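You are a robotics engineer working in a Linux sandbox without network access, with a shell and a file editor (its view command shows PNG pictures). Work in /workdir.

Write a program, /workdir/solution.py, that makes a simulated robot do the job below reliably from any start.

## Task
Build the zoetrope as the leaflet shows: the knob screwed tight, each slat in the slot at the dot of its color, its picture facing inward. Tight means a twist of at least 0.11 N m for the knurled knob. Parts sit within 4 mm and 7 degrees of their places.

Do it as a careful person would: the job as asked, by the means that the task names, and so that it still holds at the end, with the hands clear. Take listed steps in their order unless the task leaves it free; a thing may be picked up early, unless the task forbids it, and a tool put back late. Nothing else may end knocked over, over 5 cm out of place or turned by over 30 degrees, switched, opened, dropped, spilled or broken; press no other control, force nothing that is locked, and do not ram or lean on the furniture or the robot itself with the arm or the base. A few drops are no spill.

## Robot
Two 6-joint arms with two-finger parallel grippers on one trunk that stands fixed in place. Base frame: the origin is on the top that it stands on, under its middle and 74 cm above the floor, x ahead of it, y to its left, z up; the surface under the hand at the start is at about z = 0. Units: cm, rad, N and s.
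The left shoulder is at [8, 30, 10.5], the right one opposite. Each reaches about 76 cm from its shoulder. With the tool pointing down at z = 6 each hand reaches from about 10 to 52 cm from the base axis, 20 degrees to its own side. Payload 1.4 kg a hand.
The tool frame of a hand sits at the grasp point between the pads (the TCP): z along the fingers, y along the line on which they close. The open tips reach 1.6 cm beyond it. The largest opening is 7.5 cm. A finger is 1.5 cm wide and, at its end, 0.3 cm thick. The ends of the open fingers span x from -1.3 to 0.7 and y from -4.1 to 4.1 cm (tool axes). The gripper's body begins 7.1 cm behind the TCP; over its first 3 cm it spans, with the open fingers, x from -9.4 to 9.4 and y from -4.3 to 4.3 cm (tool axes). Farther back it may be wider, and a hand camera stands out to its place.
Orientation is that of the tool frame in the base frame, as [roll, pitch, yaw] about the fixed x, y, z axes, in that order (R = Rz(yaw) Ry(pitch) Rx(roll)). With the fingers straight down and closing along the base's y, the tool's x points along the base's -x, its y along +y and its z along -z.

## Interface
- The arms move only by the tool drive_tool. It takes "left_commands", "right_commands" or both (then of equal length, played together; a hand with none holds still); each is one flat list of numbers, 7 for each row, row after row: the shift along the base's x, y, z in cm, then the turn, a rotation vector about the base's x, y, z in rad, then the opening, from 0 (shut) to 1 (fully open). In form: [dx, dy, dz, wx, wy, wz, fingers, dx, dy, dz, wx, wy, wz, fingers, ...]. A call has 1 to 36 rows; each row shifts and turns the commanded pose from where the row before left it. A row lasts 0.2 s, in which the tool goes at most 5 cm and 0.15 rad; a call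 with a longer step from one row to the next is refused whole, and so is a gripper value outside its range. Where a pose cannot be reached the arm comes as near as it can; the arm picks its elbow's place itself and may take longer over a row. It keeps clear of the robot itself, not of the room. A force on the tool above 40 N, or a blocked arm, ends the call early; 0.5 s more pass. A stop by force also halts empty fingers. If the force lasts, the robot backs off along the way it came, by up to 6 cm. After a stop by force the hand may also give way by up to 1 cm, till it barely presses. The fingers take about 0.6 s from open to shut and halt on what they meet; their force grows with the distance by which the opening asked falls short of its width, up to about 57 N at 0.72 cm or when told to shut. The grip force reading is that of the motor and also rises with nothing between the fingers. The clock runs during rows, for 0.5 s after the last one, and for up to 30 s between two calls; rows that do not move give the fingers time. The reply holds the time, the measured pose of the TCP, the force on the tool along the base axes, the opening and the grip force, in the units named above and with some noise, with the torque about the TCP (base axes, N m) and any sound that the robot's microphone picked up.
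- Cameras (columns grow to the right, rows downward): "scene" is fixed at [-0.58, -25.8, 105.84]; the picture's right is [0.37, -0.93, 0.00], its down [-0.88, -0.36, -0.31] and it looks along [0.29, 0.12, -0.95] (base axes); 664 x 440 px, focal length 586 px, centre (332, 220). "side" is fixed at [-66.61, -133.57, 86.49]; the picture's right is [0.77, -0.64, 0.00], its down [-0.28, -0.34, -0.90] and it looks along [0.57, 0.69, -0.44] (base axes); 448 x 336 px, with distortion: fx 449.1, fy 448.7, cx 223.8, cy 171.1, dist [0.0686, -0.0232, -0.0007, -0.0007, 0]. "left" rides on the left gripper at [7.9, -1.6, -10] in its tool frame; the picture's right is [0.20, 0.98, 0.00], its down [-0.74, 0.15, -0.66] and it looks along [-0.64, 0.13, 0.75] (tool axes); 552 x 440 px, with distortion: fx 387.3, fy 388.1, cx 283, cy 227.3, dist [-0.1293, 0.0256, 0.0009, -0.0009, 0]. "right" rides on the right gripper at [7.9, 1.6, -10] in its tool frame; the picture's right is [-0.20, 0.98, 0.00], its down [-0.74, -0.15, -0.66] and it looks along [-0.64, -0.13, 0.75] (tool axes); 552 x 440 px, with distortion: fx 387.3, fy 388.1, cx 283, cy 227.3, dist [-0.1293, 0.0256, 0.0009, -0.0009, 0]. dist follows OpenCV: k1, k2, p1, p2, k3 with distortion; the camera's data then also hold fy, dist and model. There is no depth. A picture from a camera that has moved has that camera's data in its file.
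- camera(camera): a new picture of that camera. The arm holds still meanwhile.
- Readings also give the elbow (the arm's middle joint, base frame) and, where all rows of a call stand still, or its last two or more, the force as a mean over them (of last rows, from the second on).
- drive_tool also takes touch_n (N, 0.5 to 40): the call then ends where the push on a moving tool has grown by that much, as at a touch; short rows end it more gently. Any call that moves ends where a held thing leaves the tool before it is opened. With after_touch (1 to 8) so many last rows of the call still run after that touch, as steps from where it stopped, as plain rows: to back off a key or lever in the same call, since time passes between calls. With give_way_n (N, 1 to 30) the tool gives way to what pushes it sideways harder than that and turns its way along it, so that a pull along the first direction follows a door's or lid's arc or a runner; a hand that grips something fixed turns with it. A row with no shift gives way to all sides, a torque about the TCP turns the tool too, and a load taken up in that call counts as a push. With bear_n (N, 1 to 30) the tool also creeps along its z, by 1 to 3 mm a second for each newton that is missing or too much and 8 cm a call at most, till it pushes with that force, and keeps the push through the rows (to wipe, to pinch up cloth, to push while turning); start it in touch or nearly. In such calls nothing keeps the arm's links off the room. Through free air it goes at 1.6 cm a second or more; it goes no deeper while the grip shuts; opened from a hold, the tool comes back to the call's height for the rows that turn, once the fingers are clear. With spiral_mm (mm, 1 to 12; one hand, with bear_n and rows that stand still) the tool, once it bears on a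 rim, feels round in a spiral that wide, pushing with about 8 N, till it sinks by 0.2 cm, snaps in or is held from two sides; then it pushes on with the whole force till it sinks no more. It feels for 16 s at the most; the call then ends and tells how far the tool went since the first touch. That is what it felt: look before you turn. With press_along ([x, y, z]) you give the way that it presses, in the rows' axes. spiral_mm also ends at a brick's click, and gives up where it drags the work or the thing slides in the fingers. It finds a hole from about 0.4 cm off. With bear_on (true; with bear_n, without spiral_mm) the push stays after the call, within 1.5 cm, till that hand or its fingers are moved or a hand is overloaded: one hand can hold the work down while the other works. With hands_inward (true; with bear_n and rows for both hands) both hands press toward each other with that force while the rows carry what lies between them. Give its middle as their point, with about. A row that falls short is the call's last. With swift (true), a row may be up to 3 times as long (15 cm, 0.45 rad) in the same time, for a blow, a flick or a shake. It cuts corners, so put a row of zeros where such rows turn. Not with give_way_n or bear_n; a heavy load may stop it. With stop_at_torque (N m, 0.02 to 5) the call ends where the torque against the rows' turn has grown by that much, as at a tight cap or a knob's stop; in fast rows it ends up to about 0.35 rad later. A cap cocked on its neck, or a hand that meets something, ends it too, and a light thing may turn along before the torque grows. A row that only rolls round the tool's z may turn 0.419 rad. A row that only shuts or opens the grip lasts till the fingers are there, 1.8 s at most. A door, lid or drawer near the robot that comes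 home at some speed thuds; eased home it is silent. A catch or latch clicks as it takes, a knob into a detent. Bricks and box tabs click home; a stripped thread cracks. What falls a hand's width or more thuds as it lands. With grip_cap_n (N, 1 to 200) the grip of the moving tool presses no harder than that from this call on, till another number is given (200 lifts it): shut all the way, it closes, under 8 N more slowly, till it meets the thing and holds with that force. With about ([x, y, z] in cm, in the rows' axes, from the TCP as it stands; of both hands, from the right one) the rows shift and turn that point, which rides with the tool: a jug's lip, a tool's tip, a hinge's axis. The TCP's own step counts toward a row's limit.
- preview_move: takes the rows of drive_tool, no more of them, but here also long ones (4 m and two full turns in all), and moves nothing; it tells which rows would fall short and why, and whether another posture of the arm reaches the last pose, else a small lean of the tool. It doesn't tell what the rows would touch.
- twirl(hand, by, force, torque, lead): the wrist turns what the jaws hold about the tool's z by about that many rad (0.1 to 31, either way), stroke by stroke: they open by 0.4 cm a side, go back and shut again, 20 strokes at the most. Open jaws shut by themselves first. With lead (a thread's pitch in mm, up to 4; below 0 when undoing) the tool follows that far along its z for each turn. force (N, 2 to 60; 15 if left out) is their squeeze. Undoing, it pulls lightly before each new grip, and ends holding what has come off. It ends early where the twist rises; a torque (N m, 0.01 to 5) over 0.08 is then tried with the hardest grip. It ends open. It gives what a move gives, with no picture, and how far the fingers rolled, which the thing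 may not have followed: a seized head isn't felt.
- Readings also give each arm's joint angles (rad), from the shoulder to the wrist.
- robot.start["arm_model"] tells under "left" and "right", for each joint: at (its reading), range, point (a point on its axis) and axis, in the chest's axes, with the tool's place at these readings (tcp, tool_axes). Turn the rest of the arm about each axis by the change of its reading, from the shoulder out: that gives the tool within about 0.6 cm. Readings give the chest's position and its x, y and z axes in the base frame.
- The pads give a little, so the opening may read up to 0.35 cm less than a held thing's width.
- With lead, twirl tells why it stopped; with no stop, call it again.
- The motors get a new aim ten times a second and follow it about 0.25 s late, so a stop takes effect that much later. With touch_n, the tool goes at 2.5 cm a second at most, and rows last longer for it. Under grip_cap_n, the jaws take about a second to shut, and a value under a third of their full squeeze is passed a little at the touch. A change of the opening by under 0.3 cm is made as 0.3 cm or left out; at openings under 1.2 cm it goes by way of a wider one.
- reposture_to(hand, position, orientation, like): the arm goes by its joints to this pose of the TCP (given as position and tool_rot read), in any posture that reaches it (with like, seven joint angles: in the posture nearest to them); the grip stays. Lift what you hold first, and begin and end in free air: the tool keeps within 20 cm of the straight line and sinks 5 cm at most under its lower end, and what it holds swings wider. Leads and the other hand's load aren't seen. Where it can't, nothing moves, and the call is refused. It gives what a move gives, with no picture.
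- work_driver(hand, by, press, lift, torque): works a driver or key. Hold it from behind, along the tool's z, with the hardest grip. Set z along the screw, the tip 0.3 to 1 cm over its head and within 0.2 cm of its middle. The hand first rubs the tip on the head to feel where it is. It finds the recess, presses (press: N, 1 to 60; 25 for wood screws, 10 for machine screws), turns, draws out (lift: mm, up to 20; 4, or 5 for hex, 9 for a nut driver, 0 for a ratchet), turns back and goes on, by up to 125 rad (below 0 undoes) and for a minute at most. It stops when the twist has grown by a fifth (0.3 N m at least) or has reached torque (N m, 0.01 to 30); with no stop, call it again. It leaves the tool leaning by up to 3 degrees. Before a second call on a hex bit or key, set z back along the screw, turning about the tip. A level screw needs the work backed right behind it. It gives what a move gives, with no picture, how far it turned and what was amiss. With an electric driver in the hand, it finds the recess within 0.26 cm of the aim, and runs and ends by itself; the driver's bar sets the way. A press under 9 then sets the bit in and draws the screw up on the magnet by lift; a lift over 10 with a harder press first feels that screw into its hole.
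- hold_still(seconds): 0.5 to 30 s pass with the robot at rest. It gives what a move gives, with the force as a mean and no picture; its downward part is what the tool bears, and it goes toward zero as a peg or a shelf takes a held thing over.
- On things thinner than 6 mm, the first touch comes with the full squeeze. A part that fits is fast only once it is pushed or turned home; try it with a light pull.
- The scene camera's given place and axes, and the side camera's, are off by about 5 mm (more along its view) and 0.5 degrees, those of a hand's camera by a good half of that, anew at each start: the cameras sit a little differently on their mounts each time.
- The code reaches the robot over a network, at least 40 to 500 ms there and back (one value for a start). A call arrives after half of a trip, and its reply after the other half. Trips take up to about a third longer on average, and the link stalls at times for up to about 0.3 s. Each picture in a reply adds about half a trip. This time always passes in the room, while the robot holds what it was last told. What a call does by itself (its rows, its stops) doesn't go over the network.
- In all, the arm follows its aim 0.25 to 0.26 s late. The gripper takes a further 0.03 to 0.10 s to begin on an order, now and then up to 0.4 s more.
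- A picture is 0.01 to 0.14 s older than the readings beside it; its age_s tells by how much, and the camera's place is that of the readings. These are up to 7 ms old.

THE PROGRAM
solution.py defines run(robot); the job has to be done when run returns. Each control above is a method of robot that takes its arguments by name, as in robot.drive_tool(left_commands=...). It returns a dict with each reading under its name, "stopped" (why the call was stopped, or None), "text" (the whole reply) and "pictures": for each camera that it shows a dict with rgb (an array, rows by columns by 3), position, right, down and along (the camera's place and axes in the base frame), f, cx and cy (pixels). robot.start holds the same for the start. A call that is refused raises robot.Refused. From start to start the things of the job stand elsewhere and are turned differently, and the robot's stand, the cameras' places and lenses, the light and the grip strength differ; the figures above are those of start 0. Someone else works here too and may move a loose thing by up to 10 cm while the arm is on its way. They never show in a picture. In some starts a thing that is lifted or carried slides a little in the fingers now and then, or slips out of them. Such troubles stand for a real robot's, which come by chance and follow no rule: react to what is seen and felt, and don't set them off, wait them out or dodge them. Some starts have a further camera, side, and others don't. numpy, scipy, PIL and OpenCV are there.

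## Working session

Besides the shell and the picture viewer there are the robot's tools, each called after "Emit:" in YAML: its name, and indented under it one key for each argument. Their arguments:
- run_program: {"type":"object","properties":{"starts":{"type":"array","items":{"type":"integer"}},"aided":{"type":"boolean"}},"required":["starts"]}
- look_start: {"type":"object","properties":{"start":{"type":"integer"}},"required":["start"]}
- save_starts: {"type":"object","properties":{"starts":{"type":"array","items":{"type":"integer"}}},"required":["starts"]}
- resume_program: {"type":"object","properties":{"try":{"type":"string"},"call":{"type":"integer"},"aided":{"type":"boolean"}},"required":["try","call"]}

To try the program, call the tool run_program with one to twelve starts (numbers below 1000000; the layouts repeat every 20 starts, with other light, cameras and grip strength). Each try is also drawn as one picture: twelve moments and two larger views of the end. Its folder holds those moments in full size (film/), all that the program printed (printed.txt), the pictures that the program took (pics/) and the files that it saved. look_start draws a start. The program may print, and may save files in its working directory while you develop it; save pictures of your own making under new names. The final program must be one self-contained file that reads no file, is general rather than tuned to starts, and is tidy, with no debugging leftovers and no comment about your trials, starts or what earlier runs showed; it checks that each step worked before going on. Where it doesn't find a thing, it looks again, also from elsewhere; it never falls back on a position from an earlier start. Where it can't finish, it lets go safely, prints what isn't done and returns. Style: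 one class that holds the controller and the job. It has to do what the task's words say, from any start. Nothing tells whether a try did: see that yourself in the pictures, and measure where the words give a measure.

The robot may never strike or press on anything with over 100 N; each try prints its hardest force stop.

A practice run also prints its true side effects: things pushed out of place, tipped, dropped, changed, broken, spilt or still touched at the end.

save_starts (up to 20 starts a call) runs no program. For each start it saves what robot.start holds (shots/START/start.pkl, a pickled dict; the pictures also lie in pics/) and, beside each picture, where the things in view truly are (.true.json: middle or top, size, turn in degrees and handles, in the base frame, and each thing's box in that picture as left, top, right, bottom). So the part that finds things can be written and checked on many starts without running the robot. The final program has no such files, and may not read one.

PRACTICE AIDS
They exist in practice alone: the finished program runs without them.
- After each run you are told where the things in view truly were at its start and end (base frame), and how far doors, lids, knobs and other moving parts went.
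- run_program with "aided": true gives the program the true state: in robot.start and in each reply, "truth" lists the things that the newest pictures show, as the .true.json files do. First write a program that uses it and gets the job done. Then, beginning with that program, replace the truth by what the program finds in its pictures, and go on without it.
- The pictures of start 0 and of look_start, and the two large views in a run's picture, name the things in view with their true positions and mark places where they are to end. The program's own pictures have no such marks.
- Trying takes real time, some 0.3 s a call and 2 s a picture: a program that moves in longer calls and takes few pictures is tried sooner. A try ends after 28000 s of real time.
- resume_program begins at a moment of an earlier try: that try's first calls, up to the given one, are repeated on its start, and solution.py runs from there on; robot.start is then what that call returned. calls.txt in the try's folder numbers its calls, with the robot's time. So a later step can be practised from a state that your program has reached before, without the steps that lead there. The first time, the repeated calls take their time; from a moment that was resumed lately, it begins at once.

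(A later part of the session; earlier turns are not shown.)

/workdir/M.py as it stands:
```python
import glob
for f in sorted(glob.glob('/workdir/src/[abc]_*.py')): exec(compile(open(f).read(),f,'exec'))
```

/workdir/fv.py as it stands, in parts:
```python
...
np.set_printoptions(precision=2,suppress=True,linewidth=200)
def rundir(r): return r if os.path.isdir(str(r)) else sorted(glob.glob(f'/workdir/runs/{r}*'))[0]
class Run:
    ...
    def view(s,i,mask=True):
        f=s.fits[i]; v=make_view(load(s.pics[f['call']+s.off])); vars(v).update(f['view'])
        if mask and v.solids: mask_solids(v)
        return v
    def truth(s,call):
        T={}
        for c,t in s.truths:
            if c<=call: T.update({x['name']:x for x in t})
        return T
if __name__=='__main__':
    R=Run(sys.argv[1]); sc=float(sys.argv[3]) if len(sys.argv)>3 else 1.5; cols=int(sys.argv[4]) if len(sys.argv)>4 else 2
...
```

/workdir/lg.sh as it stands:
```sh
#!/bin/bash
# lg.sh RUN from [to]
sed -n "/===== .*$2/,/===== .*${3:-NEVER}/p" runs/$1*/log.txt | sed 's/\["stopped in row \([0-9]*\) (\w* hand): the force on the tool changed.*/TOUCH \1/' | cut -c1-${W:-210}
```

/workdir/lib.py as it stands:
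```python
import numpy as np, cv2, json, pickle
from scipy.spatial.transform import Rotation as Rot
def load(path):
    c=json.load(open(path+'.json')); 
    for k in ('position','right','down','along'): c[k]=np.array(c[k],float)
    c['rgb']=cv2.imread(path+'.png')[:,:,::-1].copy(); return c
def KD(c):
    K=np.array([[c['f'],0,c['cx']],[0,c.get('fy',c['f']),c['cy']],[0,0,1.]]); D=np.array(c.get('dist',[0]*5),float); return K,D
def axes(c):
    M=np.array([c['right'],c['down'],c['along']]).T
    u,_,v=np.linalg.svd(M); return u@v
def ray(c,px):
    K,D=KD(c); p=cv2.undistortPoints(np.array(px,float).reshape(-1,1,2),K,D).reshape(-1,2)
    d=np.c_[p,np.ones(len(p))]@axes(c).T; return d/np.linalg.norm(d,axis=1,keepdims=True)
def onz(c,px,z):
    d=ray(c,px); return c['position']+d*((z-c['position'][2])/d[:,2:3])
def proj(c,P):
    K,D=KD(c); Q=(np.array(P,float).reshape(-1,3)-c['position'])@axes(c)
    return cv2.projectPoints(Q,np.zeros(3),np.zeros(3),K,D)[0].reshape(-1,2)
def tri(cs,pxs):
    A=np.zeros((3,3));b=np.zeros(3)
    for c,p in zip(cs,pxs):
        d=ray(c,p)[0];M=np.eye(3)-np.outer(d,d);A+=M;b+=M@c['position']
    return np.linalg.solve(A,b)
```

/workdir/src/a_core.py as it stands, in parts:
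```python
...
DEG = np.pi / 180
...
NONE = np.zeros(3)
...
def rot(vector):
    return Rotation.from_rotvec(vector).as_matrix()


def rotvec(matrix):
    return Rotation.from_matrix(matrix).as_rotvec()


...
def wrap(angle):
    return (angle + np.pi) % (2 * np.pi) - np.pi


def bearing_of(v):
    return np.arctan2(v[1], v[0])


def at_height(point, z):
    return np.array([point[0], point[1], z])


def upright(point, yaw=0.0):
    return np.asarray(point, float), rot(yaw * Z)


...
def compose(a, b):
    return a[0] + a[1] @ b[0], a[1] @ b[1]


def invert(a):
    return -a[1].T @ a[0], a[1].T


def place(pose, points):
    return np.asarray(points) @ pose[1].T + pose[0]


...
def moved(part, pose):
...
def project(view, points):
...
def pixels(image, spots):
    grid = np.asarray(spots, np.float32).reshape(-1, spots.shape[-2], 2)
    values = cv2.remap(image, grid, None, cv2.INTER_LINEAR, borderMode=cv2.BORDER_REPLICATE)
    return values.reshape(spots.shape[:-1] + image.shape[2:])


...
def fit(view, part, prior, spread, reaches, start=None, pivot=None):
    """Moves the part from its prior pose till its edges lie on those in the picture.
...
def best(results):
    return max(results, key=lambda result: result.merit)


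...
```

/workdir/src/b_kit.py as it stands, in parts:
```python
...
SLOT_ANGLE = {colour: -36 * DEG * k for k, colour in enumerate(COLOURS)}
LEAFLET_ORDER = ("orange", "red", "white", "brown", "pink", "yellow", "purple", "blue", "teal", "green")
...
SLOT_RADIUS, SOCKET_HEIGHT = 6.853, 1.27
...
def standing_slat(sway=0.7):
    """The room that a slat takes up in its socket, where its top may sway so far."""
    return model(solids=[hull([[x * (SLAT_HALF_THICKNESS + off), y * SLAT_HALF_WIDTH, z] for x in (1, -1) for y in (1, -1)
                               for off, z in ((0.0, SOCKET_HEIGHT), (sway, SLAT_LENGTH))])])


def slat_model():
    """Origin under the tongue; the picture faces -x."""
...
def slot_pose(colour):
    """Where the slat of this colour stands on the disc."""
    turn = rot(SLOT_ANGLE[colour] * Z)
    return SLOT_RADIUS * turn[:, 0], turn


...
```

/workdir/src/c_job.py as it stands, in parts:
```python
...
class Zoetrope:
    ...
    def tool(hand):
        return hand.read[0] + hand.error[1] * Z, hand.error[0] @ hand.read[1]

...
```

```bash
cd /workdir && python3 fv.py 021_start6 1524,1564,1676,1752 2 2 330x260; W=175 ./lg.sh 021_start150 "blue" "teal" | grep "load" | head -24
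```

```text
[424 t902]   load 2277 pic 424 slat p [25.2  -2.14  8.82] d [-0.05 -0.06 -0.22] [-0.5  0.4  0.3] share 0.87 61
[426 t904]   load 2295 pic 426 slat p [24.97 -2.79  8.07] d [-0.05 -0.01 -0.15] [-0.   0.5  0.3] share 0.81 57
[428 t905]   load 2317 pic 428 slat p [23.64 -4.1   6.62] d [-0.05  0.1  -0.88] [0.8 0.4 0.2] share 0.76 55
[430 t907]   load 2336 pic 430 slat p [24.01 -4.11  7.19] d [-0.06  0.01 -0.83] [-0.   0.4  0.3] share 0.79 57
[432 t909]   load 2353 pic 432 slat p [23.73 -4.    8.08] d [-0.05  0.02 -0.33] [0.1 0.4 0.2] share 0.80 57
[434 t912]   load 2374 pic 434 slat p [23.65 -3.96  6.25] d [-0.04 -0.06 -0.81] [-0.4  0.3  0. ] share 0.78 56
[437 t915]   load 2391 pic 437 slat p [23.94 -4.12  7.99] d [-0.06  0.02 -0.35] [0.1 0.5 0.2] share 0.79 56
[439 t917]   load 2410 pic 439 slat p [23.8  -3.99  7.17] d [-0.06  0.02 -0.32] [ 0.   0.5 -0.1] share 0.80 57
[441 t918]   load 2429 pic 441 slat p [23.93 -4.2   7.51] d [-0.06  0.06 -0.29] [0.3 0.5 0.3] share 0.80 57
[443 t920]   load 2449 pic 443 slat p [23.91 -4.19  7.14] d [-0.05 -0.03 -0.4 ] [-0.1  0.5  0.2] share 0.75 53
[445 t923]   load 2469 pic 445 slat p [24.01 -4.34  6.48] d [-0.05  0.05 -0.85] [0.4 0.4 0.3] share 0.82 59
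[448 t926]   load 2487 pic 448 slat p [23.98 -4.4   7.73] d [-0.05 -0.01 -0.38] [-0.   0.4  0.2] share 0.76 54
[450 t928]   load 2507 pic 450 slat p [23.97 -4.43  6.62] d [-0.04 -0.01 -0.83] [-0.1  0.3  0.2] share 0.81 58
[453 t931]   load 2525 pic 453 slat p [24.26 -4.45  7.66] d [-0.04 -0.02 -0.53] [-0.   0.4  0.2] share 0.82 58
[455 t933]   load 2545 pic 455 slat p [24.04 -4.08  6.92] d [-0.05  0.02 -0.84] [0.2 0.4 0.2] share 0.81 58
[457 t935]   load 2562 pic 457 slat p [24.12 -4.36  7.79] d [-0.06  0.05 -0.33] [0.2 0.5 0.3] share 0.80 57
[459 t937]   load 2581 pic 459 slat p [24.03 -4.4   7.5 ] d [-0.05  0.03 -0.33] [0.2 0.4 0.2] share 0.79 56
[461 t940]   load 2602 pic 461 slat p [24.19 -4.56  6.56] d [-0.03 -0.04 -0.82] [-0.2  0.3  0.1] share 0.79 57
[464 t942]   load 2620 pic 464 slat p [24.   -4.66  7.62] d [-0.05  0.02 -0.48] [0.2 0.5 0.5] share 0.77 55
[466 t945]   load 2639 pic 466 slat p [24.15 -4.68  6.52] d [-0.03 -0.02 -0.84] [-0.   0.2  0.1] share 0.81 58
[469 t948]   load 2658 pic 469 slat p [24.22 -4.62  7.68] d [-0.04 -0.01 -0.52] [-0.   0.3  0.1] share 0.75 53
[471 t950]   load 2677 pic 471 slat p [24.25 -4.38  7.26] d [-0.06 -0.01 -0.49] [-0.1  0.4  0.1] share 0.82 58
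[473 t952]   load 2696 pic 473 slat p [24.36 -4.56  7.35] d [-0.06 -0.04 -0.54] [-0.4  0.4  0.2] share 0.82 58
[475 t954]   load 2716 pic 475 slat p [24.62 -4.69  6.55] d [-0.05 -0.01 -0.83] [-0.1  0.4  0.2] share 0.82 59
```

View /workdir/v/a.png

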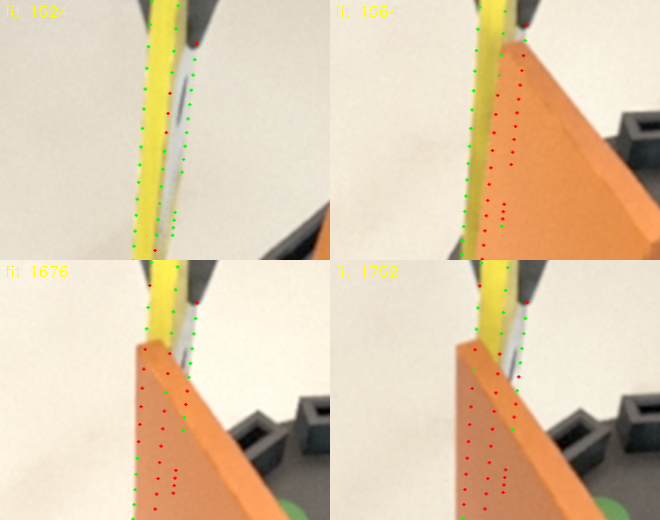

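```bash
cd /workdir && python3 fv.py 021_start6 1564,1676 1.2 2; cp v/a.png v/b.png; python3 fv.py 021_start150 2317,2353 1.2 2; python3 -c "
import cv2,numpy as np
cv2.imwrite('v/a.png',np.vstack([cv2.imread('v/b.png'),cv2.imread('v/a.png')]))"; W=175 ./lg.sh 021_start6 "yellow" "purple" | grep "sight" | sed -n 10,26p
```

```text
[311 t604]   sight 1495 slat tray True 0.94 118 [29.47 19.45  0.4 ] yaw -0.5 err [-0.9  0.3  0.4] -0.02 tool [19.61 26.43 13.25] dbt 0.019 
[313 t606]   sight 1508 slat tray True 0.94 112 [29.46 19.49  0.4 ] yaw -0.4 err [-0.9  0.4  0.4] -0.00 tool [19.44 26.79  8.79] dbt 0.015 
[315 t608]   sight 1517 slat tray True 0.96 112 [29.45 19.53  0.4 ] yaw -0.3 err [-0.9  0.4  0.4] -0.01 tool [19.56 26.81  8.72] dbt 0.006 
[319 t616]   sight 1539 disc True 0.99 112 [20.39 -7.41  5.49] yaw 120.1 err [0.8 0.5 0.4] -0.27 tool [26.63 -0.31 17.35] dbt 0.008 
[321 t618]   sight 1553 disc True 0.95 101 [20.28 -7.48  5.49] yaw 120.2 err [0.8 0.7 0.4] -0.27 tool [25.82 -1.08 16.45] dbt 0.007 
[323 t620]   sight 1575 disc True 0.92 119 [20.33 -7.48  5.49] yaw 120.3 err [0.9 0.8 0.4] -0.31 tool [24.67 -2.23 15.94] dbt 0.006 
[325 t622]   sight 1595 disc True 0.91 112 [20.43 -7.39  5.49] yaw 119.8 err [1.1 0.6 0.4] -0.34 tool [24.83 -2.25 15.63] dbt 0.006 
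[328 t624]   sight 1616 disc True 0.93 127 [20.42 -7.44  5.49] yaw 119.1 err [1.  0.8 0.4] -0.32 tool [24.89 -2.22 16.39] dbt 0.007 
[330 t626]   sight 1633 disc True 0.90 125 [20.5  -7.39  5.49] yaw 119.2 err [1.  0.6 0.4] -0.29 tool [24.81 -2.16 16.41] dbt 0.007 
[332 t627]   sight 1654 disc True 0.93 119 [20.45 -7.42  5.49] yaw 119.1 err [1.  0.7 0.4] -0.31 tool [24.88 -2.15 15.89] dbt 0.006 
[334 t629]   sight 1674 disc True 0.90 116 [20.42 -7.46  5.49] yaw 119.1 err [0.9 0.7 0.4] -0.29 tool [25.05 -2.32 16.1 ] dbt 0.006 
[336 t630]   sight 1690 disc True 0.91 115 [20.32 -7.47  5.49] yaw 118.9 err [0.9 0.7 0.4] -0.31 tool [24.95 -2.32 16.  ] dbt 0.006 
[338 t632]   sight 1707 disc True 0.92 109 [20.27 -7.45  5.49] yaw 118.6 err [1.2 0.3 0.4] -0.35 tool [24.95 -2.44 15.57] dbt 0.006 
[341 t635]   sight 1724 disc True 0.90 125 [20.48 -7.43  5.49] yaw 118.1 err [1.1 0.6 0.4] -0.33 tool [24.66 -2.39 15.96] dbt 0.006 
[343 t636]   sight 1743 disc True 0.90 121 [20.55 -7.42  5.49] yaw 118.1 err [1.  0.6 0.4] -0.31 tool [24.88 -2.32 16.05] dbt 0.006 
[345 t638]   sight 1765 disc True 0.89 118 [20.52 -7.41  5.49] yaw 118.2 err [1.  0.7 0.4] -0.31 tool [25.07 -2.38 16.05] dbt 0.007 
[347 t640]   sight 1784 disc True 0.94 118 [20.48 -7.44  5.49] yaw 116.9 err [0.9 0.6 0.4] -0.31 tool [25.17 -2.53 15.72] dbt 0.006 
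```

View /workdir/v/a.png

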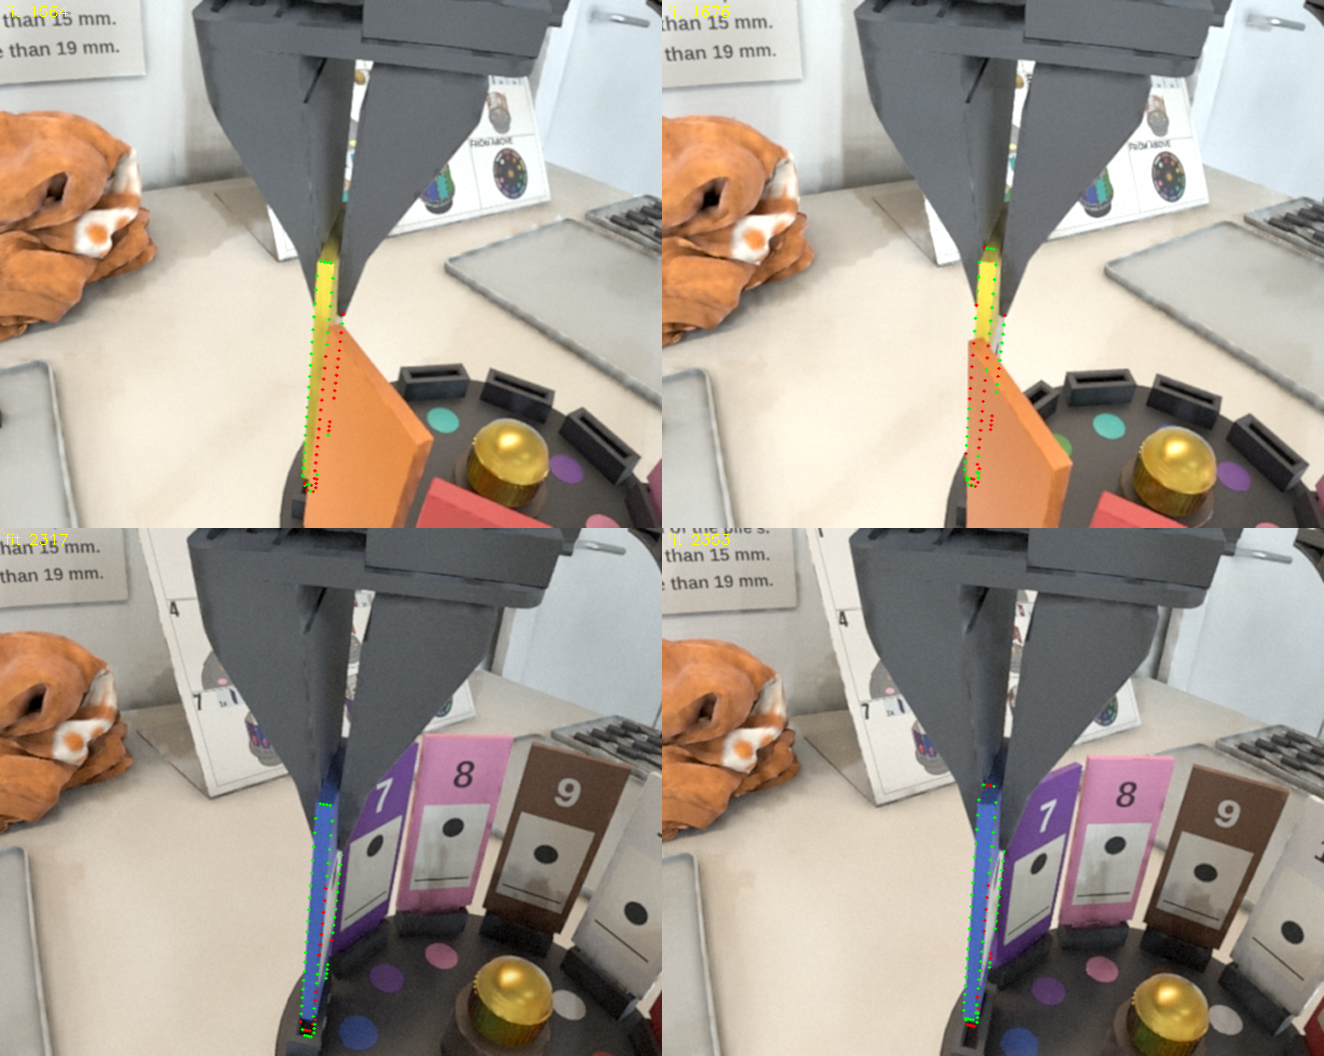

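```bash
cd /workdir && cat > t_ep.py <<'EOF'
from fv import *
R=Run(sys.argv[1]); col=sys.argv[2]; N=int(sys.argv[3]) if len(sys.argv)>3 else 14
ev=R.D['events']; first=True
for i,e in enumerate(ev):
    if e['kind']=='load' and col in e['step'] and N>0:
        N-=1
        T=R.truth(e['call']); s=T[col+' slat']; d=T['slotted disc']
        if first: print(s); first=False
        sg=ev[i+1]
        if sg['kind']!='sight' or sg['name']!='disc': continue
        held=compose(sg['tool'],e['grip']); slot=compose(sg['pose'],slot_pose(col)); rel=compose(invert(slot),held)
        tslot=compose(upright(at_height(d['centre'],5.49),(d['turn']+90-7)*DEG if 0 else 0),upright(NONE))
        c=np.array(s['centre'])-at_height(d['centre'],5.49)
        print(e['call'],'est tip',rel[0],'rot',(rotvec(rel[1])/DEG).round(1),'mid',place(rel,5*Z),'| true r %.2f z %.2f az %.1f yaw %.1f disc %.1f'%(np.hypot(*c[:2])-6.853,c[2],bearing_of(c)/DEG,s['turn'],d['turn']),'est disc %.1f'%(bearing_of(sg['pose'][1][:,0])/DEG), s.get('size'))
EOF
python3 t_ep.py 021_start150 blue; python3 t_ep.py 021_start150 purple
```

```text
{'name': 'blue slat', 'centre': [26.0, -1.0, 13.3], 'size': [3.8, 0.4, 10.0], 'yaw': -41.0, 'tilt': 2, 'foot_top_z': [8.2, 18.3]}
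{'name': 'purple slat', 'centre': [26.1, -0.9, 13.8], 'size': [3.8, 0.4, 10.0], 'yaw': -42.0, 'tilt': 1, 'foot_top_z': [8.7, 18.8]}Traceback (most recent call last):
  File "/workdir/t_ep.py", line 14, in <module>
    print(e['call'],'est tip',rel[0],'rot',(rotvec(rel[1])/DEG).round(1),'mid',place(rel,5*Z),'| true r %.2f z %.2f az %.1f yaw %.1f disc %.1f'%(np.hypot(*c[:2])-6.853,c[2],bearing_of(c)/DEG,s['turn'],d['turn']),'est disc %.1f'%(bearing_of(sg['pose'][1][:,0])/DEG), s.get('size'))
                                                                                                                                                                                               ~^^^^^^^^
KeyError: 'turn'
Traceback (most recent call last):
  File "/workdir/t_ep.py", line 14, in <module>
    print(e['call'],'est tip',rel[0],'rot',(rotvec(rel[1])/DEG).round(1),'mid',place(rel,5*Z),'| true r %.2f z %.2f az %.1f yaw %.1f disc %.1f'%(np.hypot(*c[:2])-6.853,c[2],bearing_of(c)/DEG,s['turn'],d['turn']),'est disc %.1f'%(bearing_of(sg['pose'][1][:,0])/DEG), s.get('size'))
                                                                                                                                                                                               ~^^^^^^^^
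KeyError: 'turn'
```

```bash
cd /workdir && python3 - <<'EOF'
s=open('t_ep.py').read()
s=s.replace("        if first: print(s); first=False\n","").replace("        tslot=compose(upright(at_height(d['centre'],5.49),(d['turn']+90-7)*DEG if 0 else 0),upright(NONE))\n","")
s=s[:s.index("        print(e['call']")]+"""        off=wrap(bearing_of(c)-(d['yaw']+90)*DEG-SLOT_ANGLE[col])
        print(e['call'],'est tip',rel[0],'rot',(rotvec(rel[1])/DEG).round(1),'mid',place(rel,5*Z),'| true r %.2f t %.2f z %.2f yaw %.0f tilt %s'%(np.hypot(*c[:2])-6.853,off*6.853,c[2],wrap((s['yaw']-d['yaw'])*DEG-SLOT_ANGLE[col])/DEG,s.get('tilt')),'disc',d['yaw'],'est %.1f'%(bearing_of(sg['pose'][1][:,0])/DEG-90),'z0',s['foot_top_z'][0])
"""
open('t_ep.py','w').write(s)
EOF
python3 t_ep.py 021_start150 blue 18; python3 t_ep.py 021_start150 purple;python3 t_ep.py 021_start6 yellow 12
```

```text
424 est tip [2.22 0.25 3.32] rot [-0.2  0.9 -0.1] mid [2.3  0.27 8.32] | true r 2.23 t 0.06 z 7.81 yaw 0 tilt 2 disc 139.0 est -219.5 z0 8.2
426 est tip [ 1.76 -0.09  2.59] rot [0.4 0.1 0.4] mid [ 1.77 -0.12  7.59] | true r 1.78 t -0.25 z 7.01 yaw 0 tilt 2 disc 139.0 est -219.6 z0 7.4
428 est tip [-0.14  0.03  1.12] rot [ 0.8 -0.2 -0.6] mid [-0.15 -0.05  6.12] | true r -0.13 t -0.26 z 6.31 yaw -1 tilt 2 disc 139.0 est -219.4 z0 6.7
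430 est tip [ 0.06 -0.24  1.67] rot [-0.8 -0.3  0.2] mid [ 0.03 -0.17  6.66] | true r 0.01 t -0.41 z 6.71 yaw 0 tilt 3 disc 139.0 est -219.5 z0 7.1
432 est tip [-0.03  0.06  2.59] rot [0.  0.3 0.1] mid [-0.01  0.06  7.59] | true r -0.06 t -0.19 z 7.11 yaw 0 tilt 2 disc 139.0 est -219.5 z0 7.6
434 est tip [-0.06  0.28  0.75] rot [-0.8  0.7  0.9] mid [0.   0.34 5.75] | true r -0.04 t 0.21 z 5.81 yaw 1 tilt 3 disc 138.0 est -220.7 z0 6.3
437 est tip [-0.   -0.01  2.48] rot [ 0.5 -0.   0.7] mid [-0.01 -0.05  7.48] | true r -0.06 t -0.36 z 7.11 yaw 0 tilt 2 disc 138.0 est -220.9 z0 7.5
439 est tip [0.06 0.2  1.68] rot [ 0.4 -0.2 -0. ] mid [0.05 0.16 6.68] | true r 0.01 t -0.15 z 6.21 yaw 0 tilt 2 disc 138.0 est -221.0 z0 6.7
441 est tip [ 0.03 -0.06  2.02] rot [0.2 0.  0.2] mid [ 0.04 -0.08  7.02] | true r -0.06 t -0.36 z 6.61 yaw 0 tilt 2 disc 138.0 est -221.0 z0 7.0
443 est tip [ 0.08 -0.06  1.65] rot [-0.2 -0.1  0.1] mid [ 0.07 -0.04  6.65] | true r 0.01 t -0.29 z 6.31 yaw 0 tilt 2 disc 138.0 est -221.1 z0 6.7
445 est tip [ 0.03 -0.07  1.04] rot [-0.8 -0.6  2.1] mid [-0.02  0.    6.04] | true r -0.06 t -0.14 z 6.11 yaw 2 tilt 3 disc 135.0 est -223.2 z0 6.5
448 est tip [-0.16 -0.    2.24] rot [0.1 0.6 0.1] mid [-0.11 -0.01  7.24] | true r -0.20 t -0.15 z 6.91 yaw 0 tilt 2 disc 135.0 est -223.2 z0 7.3
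450 est tip [-0.15  0.02  1.13] rot [-0.5  0.3  0.4] mid [-0.12  0.07  6.13] | true r -0.20 t -0.15 z 6.21 yaw 0 tilt 3 disc 135.0 est -223.8 z0 6.6
453 est tip [-0.01 -0.14  2.18] rot [0.4 0.4 0.1] mid [ 0.03 -0.18  7.17] | true r -0.05 t -0.43 z 7.01 yaw 0 tilt 2 disc 135.0 est -223.7 z0 7.4
455 est tip [0.24 0.21 1.39] rot [0.8 0.1 0.2] mid [0.25 0.14 6.39] | true r 0.15 t -0.07 z 6.51 yaw 0 tilt 2 disc 135.0 est -223.9 z0 7.0
457 est tip [ 0.18 -0.07  2.28] rot [0.2 0.1 0.1] mid [ 0.19 -0.09  7.28] | true r 0.08 t -0.28 z 6.91 yaw 0 tilt 2 disc 135.0 est -223.9 z0 7.3
459 est tip [ 0.07 -0.01  1.98] rot [-0.3 -0.4 -0. ] mid [0.04 0.02 6.98] | true r 0.01 t -0.21 z 6.61 yaw 0 tilt 3 disc 135.0 est -224.0 z0 7.0
461 est tip [ 0.02 -0.03  1.1 ] rot [-1.9 -0.6  1.5] mid [-0.03  0.13  6.09] | true r -0.06 t -0.05 z 6.21 yaw 2 tilt 4 disc 133.0 est -225.7 z0 6.5
397 est tip [2.37 0.22 3.36] rot [ 0.3  0.1 -0.7] mid [2.38 0.19 8.36] | true r 2.37 t 0.05 z 8.31 yaw -1 tilt 1 disc 175.0 est -183.5 z0 8.7
399 est tip [ 1.63 -0.12  2.55] rot [-0.3  0.1  0.2] mid [ 1.64 -0.09  7.55] | true r 1.57 t -0.19 z 7.51 yaw 0 tilt 1 disc 175.0 est -183.6 z0 8.0
401 est tip [-0.02 -0.1   1.79] rot [ 0.3 -0.1  0.1] mid [-0.03 -0.12  6.79] | true r -0.06 t -0.19 z 6.81 yaw 0 tilt 1 disc 175.0 est -183.7 z0 7.2
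403 est tip [0.02 0.   1.75] rot [ 0.3 -0.1  0.1] mid [ 0.01 -0.02  6.75] | true r -0.05 t -0.05 z 6.71 yaw 0 tilt 1 disc 175.0 est -183.7 z0 7.2
405 est tip [ 0.01 -0.01 -0.01] rot [-0.8 -0.7  0.4] mid [-0.05  0.06  4.99] | true r 0.02 t 0.02 z 5.01 yaw 0 tilt 0 disc 175.0 est -184.0 z0 5.5
319 est tip [ 2.61 -0.02  3.31] rot [ 0.6  0.  -0.2] mid [ 2.62 -0.08  8.31] | true r 2.55 t -0.20 z 8.21 yaw 0 tilt 0 disc 30.0 est 30.1 z0 8.7
321 est tip [ 1.59 -0.15  2.41] rot [-0.8  0.3  0.1] mid [ 1.61 -0.09  7.4 ] | true r 1.49 t -0.24 z 6.91 yaw 0 tilt 2 disc 30.0 est 30.2 z0 7.4
323 est tip [-0.03  0.07  1.43] rot [ 0.3 -0.  -0.5] mid [-0.03  0.04  6.43] | true r -0.06 t -0.07 z 6.51 yaw 0 tilt 1 disc 30.0 est 30.3 z0 6.9
325 est tip [-0.04 -0.09  1.12] rot [-0.4 -0.1  0.1] mid [-0.06 -0.05  6.12] | true r -0.06 t -0.10 z 6.21 yaw 1 tilt 2 disc 29.0 est 29.8 z0 6.6
328 est tip [0.1  0.07 1.91] rot [ 0.  -0.4  0.6] mid [0.07 0.07 6.91] | true r 0.08 t -0.10 z 6.91 yaw 1 tilt 1 disc 29.0 est 29.1 z0 7.3
330 est tip [-0.13  0.2   2.3 ] rot [0.2 0.4 0.2] mid [-0.09  0.18  7.3 ] | true r -0.06 t 0.05 z 6.91 yaw 0 tilt 1 disc 29.0 est 29.2 z0 7.4
332 est tip [0.02 0.12 1.78] rot [ 0.1  0.2 -0.1] mid [0.04 0.12 6.78] | true r 0.08 t -0.10 z 6.41 yaw 0 tilt 1 disc 29.0 est 29.1 z0 6.8
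334 est tip [ 0.07 -0.16  1.99] rot [-0.4  0.1 -0. ] mid [ 0.08 -0.13  6.99] | true r 0.15 t -0.31 z 6.61 yaw 0 tilt 2 disc 29.0 est 29.1 z0 7.0
336 est tip [ 0.13 -0.07  1.87] rot [-0.  -0.2  0.2] mid [ 0.12 -0.07  6.87] | true r 0.15 t -0.31 z 6.51 yaw 0 tilt 2 disc 29.0 est 28.9 z0 7.0
338 est tip [ 0.13 -0.23  1.44] rot [-0.4 -0.7  0.5] mid [ 0.07 -0.19  6.44] | true r 0.08 t -0.26 z 6.11 yaw 1 tilt 2 disc 28.0 est 28.6 z0 6.6
341 est tip [-0.36  0.34  1.82] rot [0.5 0.4 0.6] mid [-0.32  0.3   6.82] | true r -0.27 t 0.10 z 6.41 yaw 0 tilt 1 disc 28.0 est 28.1 z0 6.9
343 est tip [-0.17  0.23  1.92] rot [0.2 0.2 0. ] mid [-0.15  0.22  6.92] | true r -0.14 t -0.05 z 6.51 yaw 0 tilt 1 disc 28.0 est 28.1 z0 7.0
```

```bash
cd /workdir && cat > t_held.py <<'EOF'
from fv import *
import M,time
def new(view,prior,tool,part):
    starts=[compose(prior,compose((place(invert(prior),tool[0]),rot(a*X)),upright(-place(invert(prior),tool[0])-s*Z))) for s in np.arange(0,1.6,0.3) for a in PIV]
    return best(fit(view,part,prior,SP,(4,3,2,2),st,tool[0]) for st in starts)
PIV=np.array([0,-2.5,2.5])*DEG; SP=np.array([0.1,0.06,0.8,0.03,0.02,0.01])
if __name__=='__main__':
  rows=[]
  for d in sorted(sum((glob.glob(f'runs/{r}*') for r in sys.argv[1:]),[])):
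    R=Run(d); ev=R.D['events']; cnt={}
    for i,e in enumerate(ev[:-1]):
        if e['kind']!='load' or e['name']!='slat': continue
        col=e['step'].split()[2]; sg=ev[i+1]
        if sg['kind']!='sight' or sg['name']!='disc' or not sg['ok']: continue
        cnt[col]=cnt.get(col,0)+1
        if cnt[col]>7: continue
        T=R.truth(e['call']); s=T[col+' slat']; dd=T['slotted disc']
        if s['centre'][2]<11.2: continue
        slot=compose(sg['pose'],slot_pose(col)); c=np.array(s['centre'])-at_height(dd['centre'],5.49)
        true=slot[1].T@c-SLOT_RADIUS*X
        v=R.view(e['index'],False); v.solids=v.solids[:5]
        seated=LEAFLET_ORDER[:LEAFLET_ORDER.index(col)]
        v.solids=v.solids+[moved(standing_slat(0.4),compose(sg['pose'],slot_pose(k))).solids[0] for k in seated]
        f=new(v,compose(e['tool'],e['first']),e['tool'],slat_model()); g=compose(invert(e['tool']),f.pose)
        o=[place(compose(invert(slot),compose(sg['tool'],gg)),5*Z)-true for gg in (e['grip'],g)]
        dl=compose(invert(e['first']),g)
        rows.append((d[5:],col,e['call'],e['index'],o[0],o[1],dl[0],rotvec(dl[1])[0]/DEG,s['tilt'],f.share,f.doubt[3]))
  pickle.dump(rows,open('/tmp/held.pkl','wb'))
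  A=np.array([r[4] for r in rows]);B=np.array([r[5] for r in rows]); print(len(rows),'old',A.mean(0),A.std(0),'new',B.mean(0),B.std(0))
  for r in rows:
    if max(np.abs(r[4][1:]-np.median(A,0)[1:]).max(),np.abs(r[5][1:]-np.median(B,0)[1:]).max())>0.22 or abs(r[7])>1.5: print(*r[:4],'old',r[4][1:],'new',r[5][1:],'d',r[6][1:],'piv %.1f tilt %d sh %.2f dbt %.3f'%r[7:])
EOF
time python3 t_held.py 021 | cut -c1-150 | head -70
```

```text
370 old [0.04 0.12 0.09] [0.05 0.11 0.09] new [0.04 0.11 0.04] [0.05 0.12 0.12]
021_start108 brown 270 1278 old [0.02 0.08] new [0.18 0.04] d [ 0.29 -0.06] piv 2.0 tilt 1 sh 0.80 dbt 0.005
021_start108 teal 458 2447 old [-0.1  0.1] new [-0.12  0.09] d [-0.1  -0.02] piv -0.7 tilt 0 sh 0.82 dbt 0.005
021_start108 teal 460 2467 old [-0.03  0.06] new [-0.04 -0.22] d [-0.05 -0.28] piv -0.3 tilt 0 sh 0.72 dbt 0.025
021_start108 green 478 2574 old [-0.1   0.08] new [-0.13  0.05] d [-0.07  0.09] piv -0.5 tilt 1 sh 0.83 dbt 0.005
021_start108 green 482 2610 old [-0.13  0.01] new [-0.12  0.03] d [-0.02  0.08] piv -0.1 tilt 1 sh 0.94 dbt 0.029
021_start150 orange 183 695 old [0.39 0.1 ] new [0.35 0.08] d [-0.08  0.01] piv -0.6 tilt 4 sh 0.83 dbt 0.005
021_start150 red 214 944 old [0.36 0.14] new [0.34 0.12] d [-0.08  0.1 ] piv -0.5 tilt 1 sh 0.91 dbt 0.005
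021_start150 red 218 982 old [0.28 0.12] new [0.37 0.03] d [0.22 0.02] piv 1.4 tilt 1 sh 0.87 dbt 0.006
021_start150 brown 263 1282 old [0.36 0.15] new [0.33 0.13] d [-0.09 -0.01] piv -0.6 tilt 1 sh 0.90 dbt 0.005
021_start150 brown 267 1320 old [0.37 0.1 ] new [0.33 0.06] d [-0.05 -0.02] piv -0.4 tilt 1 sh 0.81 dbt 0.005
021_start150 brown 269 1339 old [0.28 0.11] new [ 0.15 -0.17] d [-0.24 -0.27] piv -1.6 tilt 1 sh 0.77 dbt 0.007
021_start150 brown 271 1358 old [0.31 0.07] new [ 0.18 -0.22] d [-0.25 -0.27] piv -1.6 tilt 2 sh 0.81 dbt 0.005
021_start150 pink 287 1456 old [ 0.38 -0.03] new [0.34 0.12] d [-0.13 -0.23] piv -0.9 tilt 0 sh 0.82 dbt 0.005
021_start150 pink 289 1474 old [0.36 0.15] new [0.32 0.12] d [-0.14 -0.23] piv -0.9 tilt 0 sh 0.76 dbt 0.005
021_start150 pink 297 1550 old [0.34 0.07] new [0.32 0.06] d [-0.11 -0.25] piv -0.7 tilt 1 sh 0.97 dbt 0.005
021_start150 yellow 339 1787 old [0.35 0.07] new [0.35 0.07] d [-0.01  0.08] piv -0.1 tilt 0 sh 1.00 dbt 0.029
021_start150 purple 397 2104 old [0.37 0.05] new [0.35 0.02] d [ 0.02 -0.08] piv 0.1 tilt 1 sh 0.84 dbt 0.005
021_start150 purple 399 2122 old [0.34 0.04] new [0.33 0.03] d [ 0.01 -0.08] piv 0.1 tilt 1 sh 0.81 dbt 0.005
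021_start150 blue 424 2277 old [0.43 0.51] new [0.37 0.36] d [-0.17 -0.37] piv -1.1 tilt 2 sh 0.77 dbt 0.005
021_start150 blue 426 2295 old [0.41 0.58] new [0.24 0.02] d [-0.41 -0.71] piv -2.6 tilt 2 sh 0.80 dbt 0.005
021_start150 blue 428 2317 old [ 0.39 -0.19] new [ 0.32 -0.51] d [-0.11 -1.21] piv -0.6 tilt 2 sh 0.77 dbt 0.006
021_start150 blue 430 2336 old [ 0.41 -0.05] new [0.3  0.16] d [-0.24 -0.62] piv -1.5 tilt 3 sh 0.86 dbt 0.006
021_start150 blue 432 2353 old [0.43 0.48] new [0.43 0.48] d [ 0.02 -0.34] piv 0.1 tilt 2 sh 0.83 dbt 0.006
021_start150 blue 437 2391 old [0.44 0.37] new [0.33 0.1 ] d [-0.23 -0.61] piv -1.4 tilt 2 sh 0.76 dbt 0.006
021_start150 teal 559 3350 old [0.43 0.17] new [0.39 0.14] d [-0.06  0.08] piv -0.4 tilt 1 sh 0.90 dbt 0.005
021_start150 teal 561 3370 old [ 0.34 -0.18] new [ 0.27 -0.34] d [-0.18 -0.38] piv -1.1 tilt 1 sh 0.79 dbt 0.007
021_start150 green 586 3535 old [0.38 0.13] new [0.33 0.1 ] d [-0.09  0.09] piv -0.6 tilt 1 sh 0.83 dbt 0.005
021_start150 green 588 3554 old [0.28 0.1 ] new [ 0.18 -0.16] d [-0.28 -0.17] piv -1.8 tilt 1 sh 0.84 dbt 0.006
021_start171 red 214 880 old [0.08 0.15] new [-0.02 -0.15] d [-0.31 -0.26] piv -2.0 tilt 0 sh 0.80 dbt 0.005
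021_start171 brown 277 1351 old [-0.07  0.14] new [-0.18 -0.14] d [-0.27 -0.24] piv -1.8 tilt 1 sh 0.77 dbt 0.005
021_start171 brown 288 1447 old [ 0.13 -0.15] new [0.1 0.1] d [-0.06  0.02] piv -0.4 tilt 1 sh 0.79 dbt 0.005
021_start171 pink 310 1588 old [ 0.02 -0.15] new [-0.09 -0.2 ] d [-0.33 -0.33] piv -2.1 tilt 1 sh 0.87 dbt 0.006
021_start171 pink 312 1607 old [-0.09 -0.19] new [-0.09  0.08] d [-0.08 -0.02] piv -0.5 tilt 1 sh 0.86 dbt 0.005
021_start171 pink 318 1663 old [-0.05  0.03] new [-0.14 -0.21] d [-0.25 -0.26] piv -1.6 tilt 0 sh 0.92 dbt 0.006
021_start171 purple 415 2198 old [ 0.07 -0.14] new [ 0.01 -0.3 ] d [-0.16 -0.4 ] piv -1.0 tilt 1 sh 0.79 dbt 0.006
021_start171 purple 421 2255 old [ 0.06 -0.23] new [0.07 0.1 ] d [-0.05  0.02] piv -0.3 tilt 1 sh 0.86 dbt 0.005
021_start171 blue 442 2376 old [ 0.16 -0.08] new [ 0.01 -0.5 ] d [-0.45 -0.47] piv -2.8 tilt 1 sh 0.79 dbt 0.006
021_start171 blue 444 2395 old [ 0.16 -0.03] new [ 0.06 -0.07] d [-0.28 -0.01] piv -1.8 tilt 1 sh 0.77 dbt 0.006
021_start171 blue 448 2433 old [ 0.22 -0.01] new [ 0.11 -0.08] d [-0.31 -0.1 ] piv -2.0 tilt 0 sh 0.80 dbt 0.006
021_start171 blue 452 2471 old [ 0.15 -0.09] new [ 0.08 -0.06] d [-0.26 -0.03] piv -1.7 tilt 1 sh 0.77 dbt 0.006
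021_start171 blue 454 2490 old [0.17 0.05] new [ 0.02 -0.21] d [-0.43 -0.16] piv -2.8 tilt 0 sh 0.90 dbt 0.006
021_start171 teal 485 2694 old [0.12 0.08] new [0.02 0.02] d [-0.27 -0.05] piv -1.7 tilt 0 sh 0.90 dbt 0.005
021_start171 green 517 2917 old [0.04 0.1 ] new [-0.15 -0.13] d [-0.37 -0.2 ] piv -2.4 tilt 0 sh 0.82 dbt 0.005
021_start171 green 525 2994 old [ 0.08 -0.24] new [0.08 0.04] d [-0.03  0.04] piv -0.2 tilt 0 sh 0.88 dbt 0.029
021_start234 red 189 765 old [0.01 0.1 ] new [-0.11 -0.47] d [-0.26 -0.41] piv -1.6 tilt 0 sh 0.83 dbt 0.006
021_start234 white 215 956 old [0.11 0.1 ] new [-0.06 -0.61] d [-0.37 -0.64] piv -2.3 tilt 1 sh 0.94 dbt 0.006
021_start234 brown 233 1072 old [ 0.01 -0.22] new [ 0.13 -0.04] d [ 0.34 -0.14] piv 2.2 tilt 1 sh 0.79 dbt 0.005
021_start234 brown 235 1091 old [-0.01 -0.24] new [ 0.   -0.22] d [ 0.1  -0.28] piv 0.6 tilt 0 sh 0.80 dbt 0.006
021_start234 brown 237 1109 old [0.05 0.13] new [0.11 0.02] d [ 0.25 -0.11] piv 1.6 tilt 0 sh 0.82 dbt 0.006
021_start234 pink 257 1238 old [ 0.05 -0.29] new [ 0.05 -0.33] d [-0.08 -0.4 ] piv -0.5 tilt 1 sh 0.94 dbt 0.005
021_start234 purple 360 1816 old [0.19 0.17] new [ 0.1  -0.02] d [-0.27 -0.08] piv -1.7 tilt 1 sh 0.80 dbt 0.005
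021_start234 teal 406 2110 old [0.07 0.04] new [-0.11 -0.38] d [-0.34 -0.51] piv -2.1 tilt 1 sh 0.93 dbt 0.005
021_start255 orange 162 594 old [0.3  0.22] new [ 0.15 -0.21] d [-0.31 -0.44] piv -1.9 tilt 1 sh 0.78 dbt 0.007
021_start255 orange 166 633 old [0.13 0.11] new [ 0.04 -0.4 ] d [-0.16 -0.62] piv -1.0 tilt 0 sh 0.85 dbt 0.007
021_start255 red 188 785 old [0.16 0.07] new [ 0.06 -0.18] d [-0.21 -0.2 ] piv -1.4 tilt 0 sh 0.75 dbt 0.007
021_start255 red 190 804 old [0.2  0.11] new [0.28 0.01] d [ 0.27 -0.03] piv 1.7 tilt 1 sh 0.76 dbt 0.006
021_start255 brown 236 1123 old [0.21 0.11] new [ 0.38 -0.02] d [ 0.35 -0.04] piv 2.3 tilt 1 sh 0.79 dbt 0.005
021_start255 pink 250 1200 old [0.31 0.11] new [0.4  0.01] d [0.22 0.07] piv 1.5 tilt 1 sh 0.86 dbt 0.006
021_start255 yellow 286 1393 old [0.19 0.11] new [ 0.09 -0.21] d [-0.35 -0.31] piv -2.2 tilt 1 sh 0.88 dbt 0.005
021_start255 teal 390 2021 old [0.22 0.06] new [ 0.12 -0.5 ] d [-0.29 -0.56] piv -1.8 tilt 0 sh 0.81 dbt 0.009
021_start255 teal 392 2040 old [0.21 0.03] new [ 0.12 -0.21] d [-0.25 -0.24] piv -1.5 tilt 1 sh 0.90 dbt 0.005
021_start43 purple 418 2160 old [0.14 0.38] new [0.12 0.06] d [-0.05 -0.36] piv -0.3 tilt 1 sh 0.81 dbt 0.006
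021_start43 blue 451 2401 old [0.27 0.15] new [0.33 0.1 ] d [ 0.22 -0.03] piv 1.4 tilt 1 sh 0.78 dbt 0.005
021_start43 teal 471 2506 old [ 0.14 -0.01] new [ 0.01 -0.15] d [-0.36 -0.5 ] piv -2.3 tilt 1 sh 0.88 dbt 0.006
021_start43 teal 483 2620 old [0.02 0.  ] new [-0.05 -0.19] d [-0.36 -0.51] piv -2.2 tilt 0 sh 0.96 dbt 0.006
021_start6 orange 184 665 old [0.04 0.05] new [-0.06 -0.21] d [-0.16 -0.3 ] piv -1.1 tilt 1 sh 0.82 dbt 0.005
021_start6 red 204 799 old [-0.    0.12] new [0.11 0.05] d [ 0.26 -0.06] piv 1.7 tilt 1 sh 0.80 dbt 0.006
021_start6 red 206 823 old [-0.04  0.05] new [ 0.06 -0.05] d [ 0.26 -0.06] piv 1.6 tilt 1 sh 0.80 dbt 0.006
021_start6 red 208 837 old [0.07 0.13] new [0.16 0.04] d [ 0.29 -0.06] piv 1.8 tilt 1 sh 0.80 dbt 0.006
real	0m39.792s
user	0m38.538s
sys	0m0.246s
```

```bash
cd /workdir && cat > t_strip.py <<'EOF'
from fv import *
rows=pickle.load(open('/tmp/held.pkl','rb'))
import random; random.seed(int(sys.argv[1]))
sel=[r for r in rows if abs(r[5][2]-0.07)>0.25]; random.shuffle(sel); sel=sorted(sel[:24],key=lambda r:r[:3])
Rs={}; ims=[]
for r in sel:
    R=Rs.setdefault(r[0],Run('runs/'+r[0])) if r[0] not in Rs else Rs[r[0]]
    e=[e for e in R.D['events'] if e['kind']=='load' and e['call']==r[2]][0]
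    v=R.view(e['index'],False); prior=compose(e['tool'],e['first'])
    parts=[]
    for z0,z1 in ((11,7.5),(3,-3.5)):
        zs=np.linspace(z0,z1,330); xs=np.linspace(0.55,-0.55,52)
        P=np.stack(np.broadcast_arrays(xs[None,:],1.9,zs[:,None]),-1)
        im=pixels(v.rgb,project(v,place(prior,P))).astype(np.uint8).copy()
        sl=compose(invert(e['first']),e['grip'])[0][2]-r[4][2]+0.09
        for z in (10+sl,1.32+sl):
            y=int((z0-z)/(z0-z1)*329)
            if 0<=y<330: im[y,:8]=(255,0,255)
        parts.append(im)
    im=np.vstack([parts[0],np.zeros((4,52,3),np.uint8),parts[1]]); im=cv2.copyMakeBorder(im,14,0,0,3,0)
    cv2.putText(im,str(r[2]),(0,11),0,0.4,(255,255,0)); ims.append(im)
cv2.imwrite('v/a.png',np.hstack(ims)[:,:,::-1])
EOF
python3 t_strip.py 1
```

```text
(no output)
```

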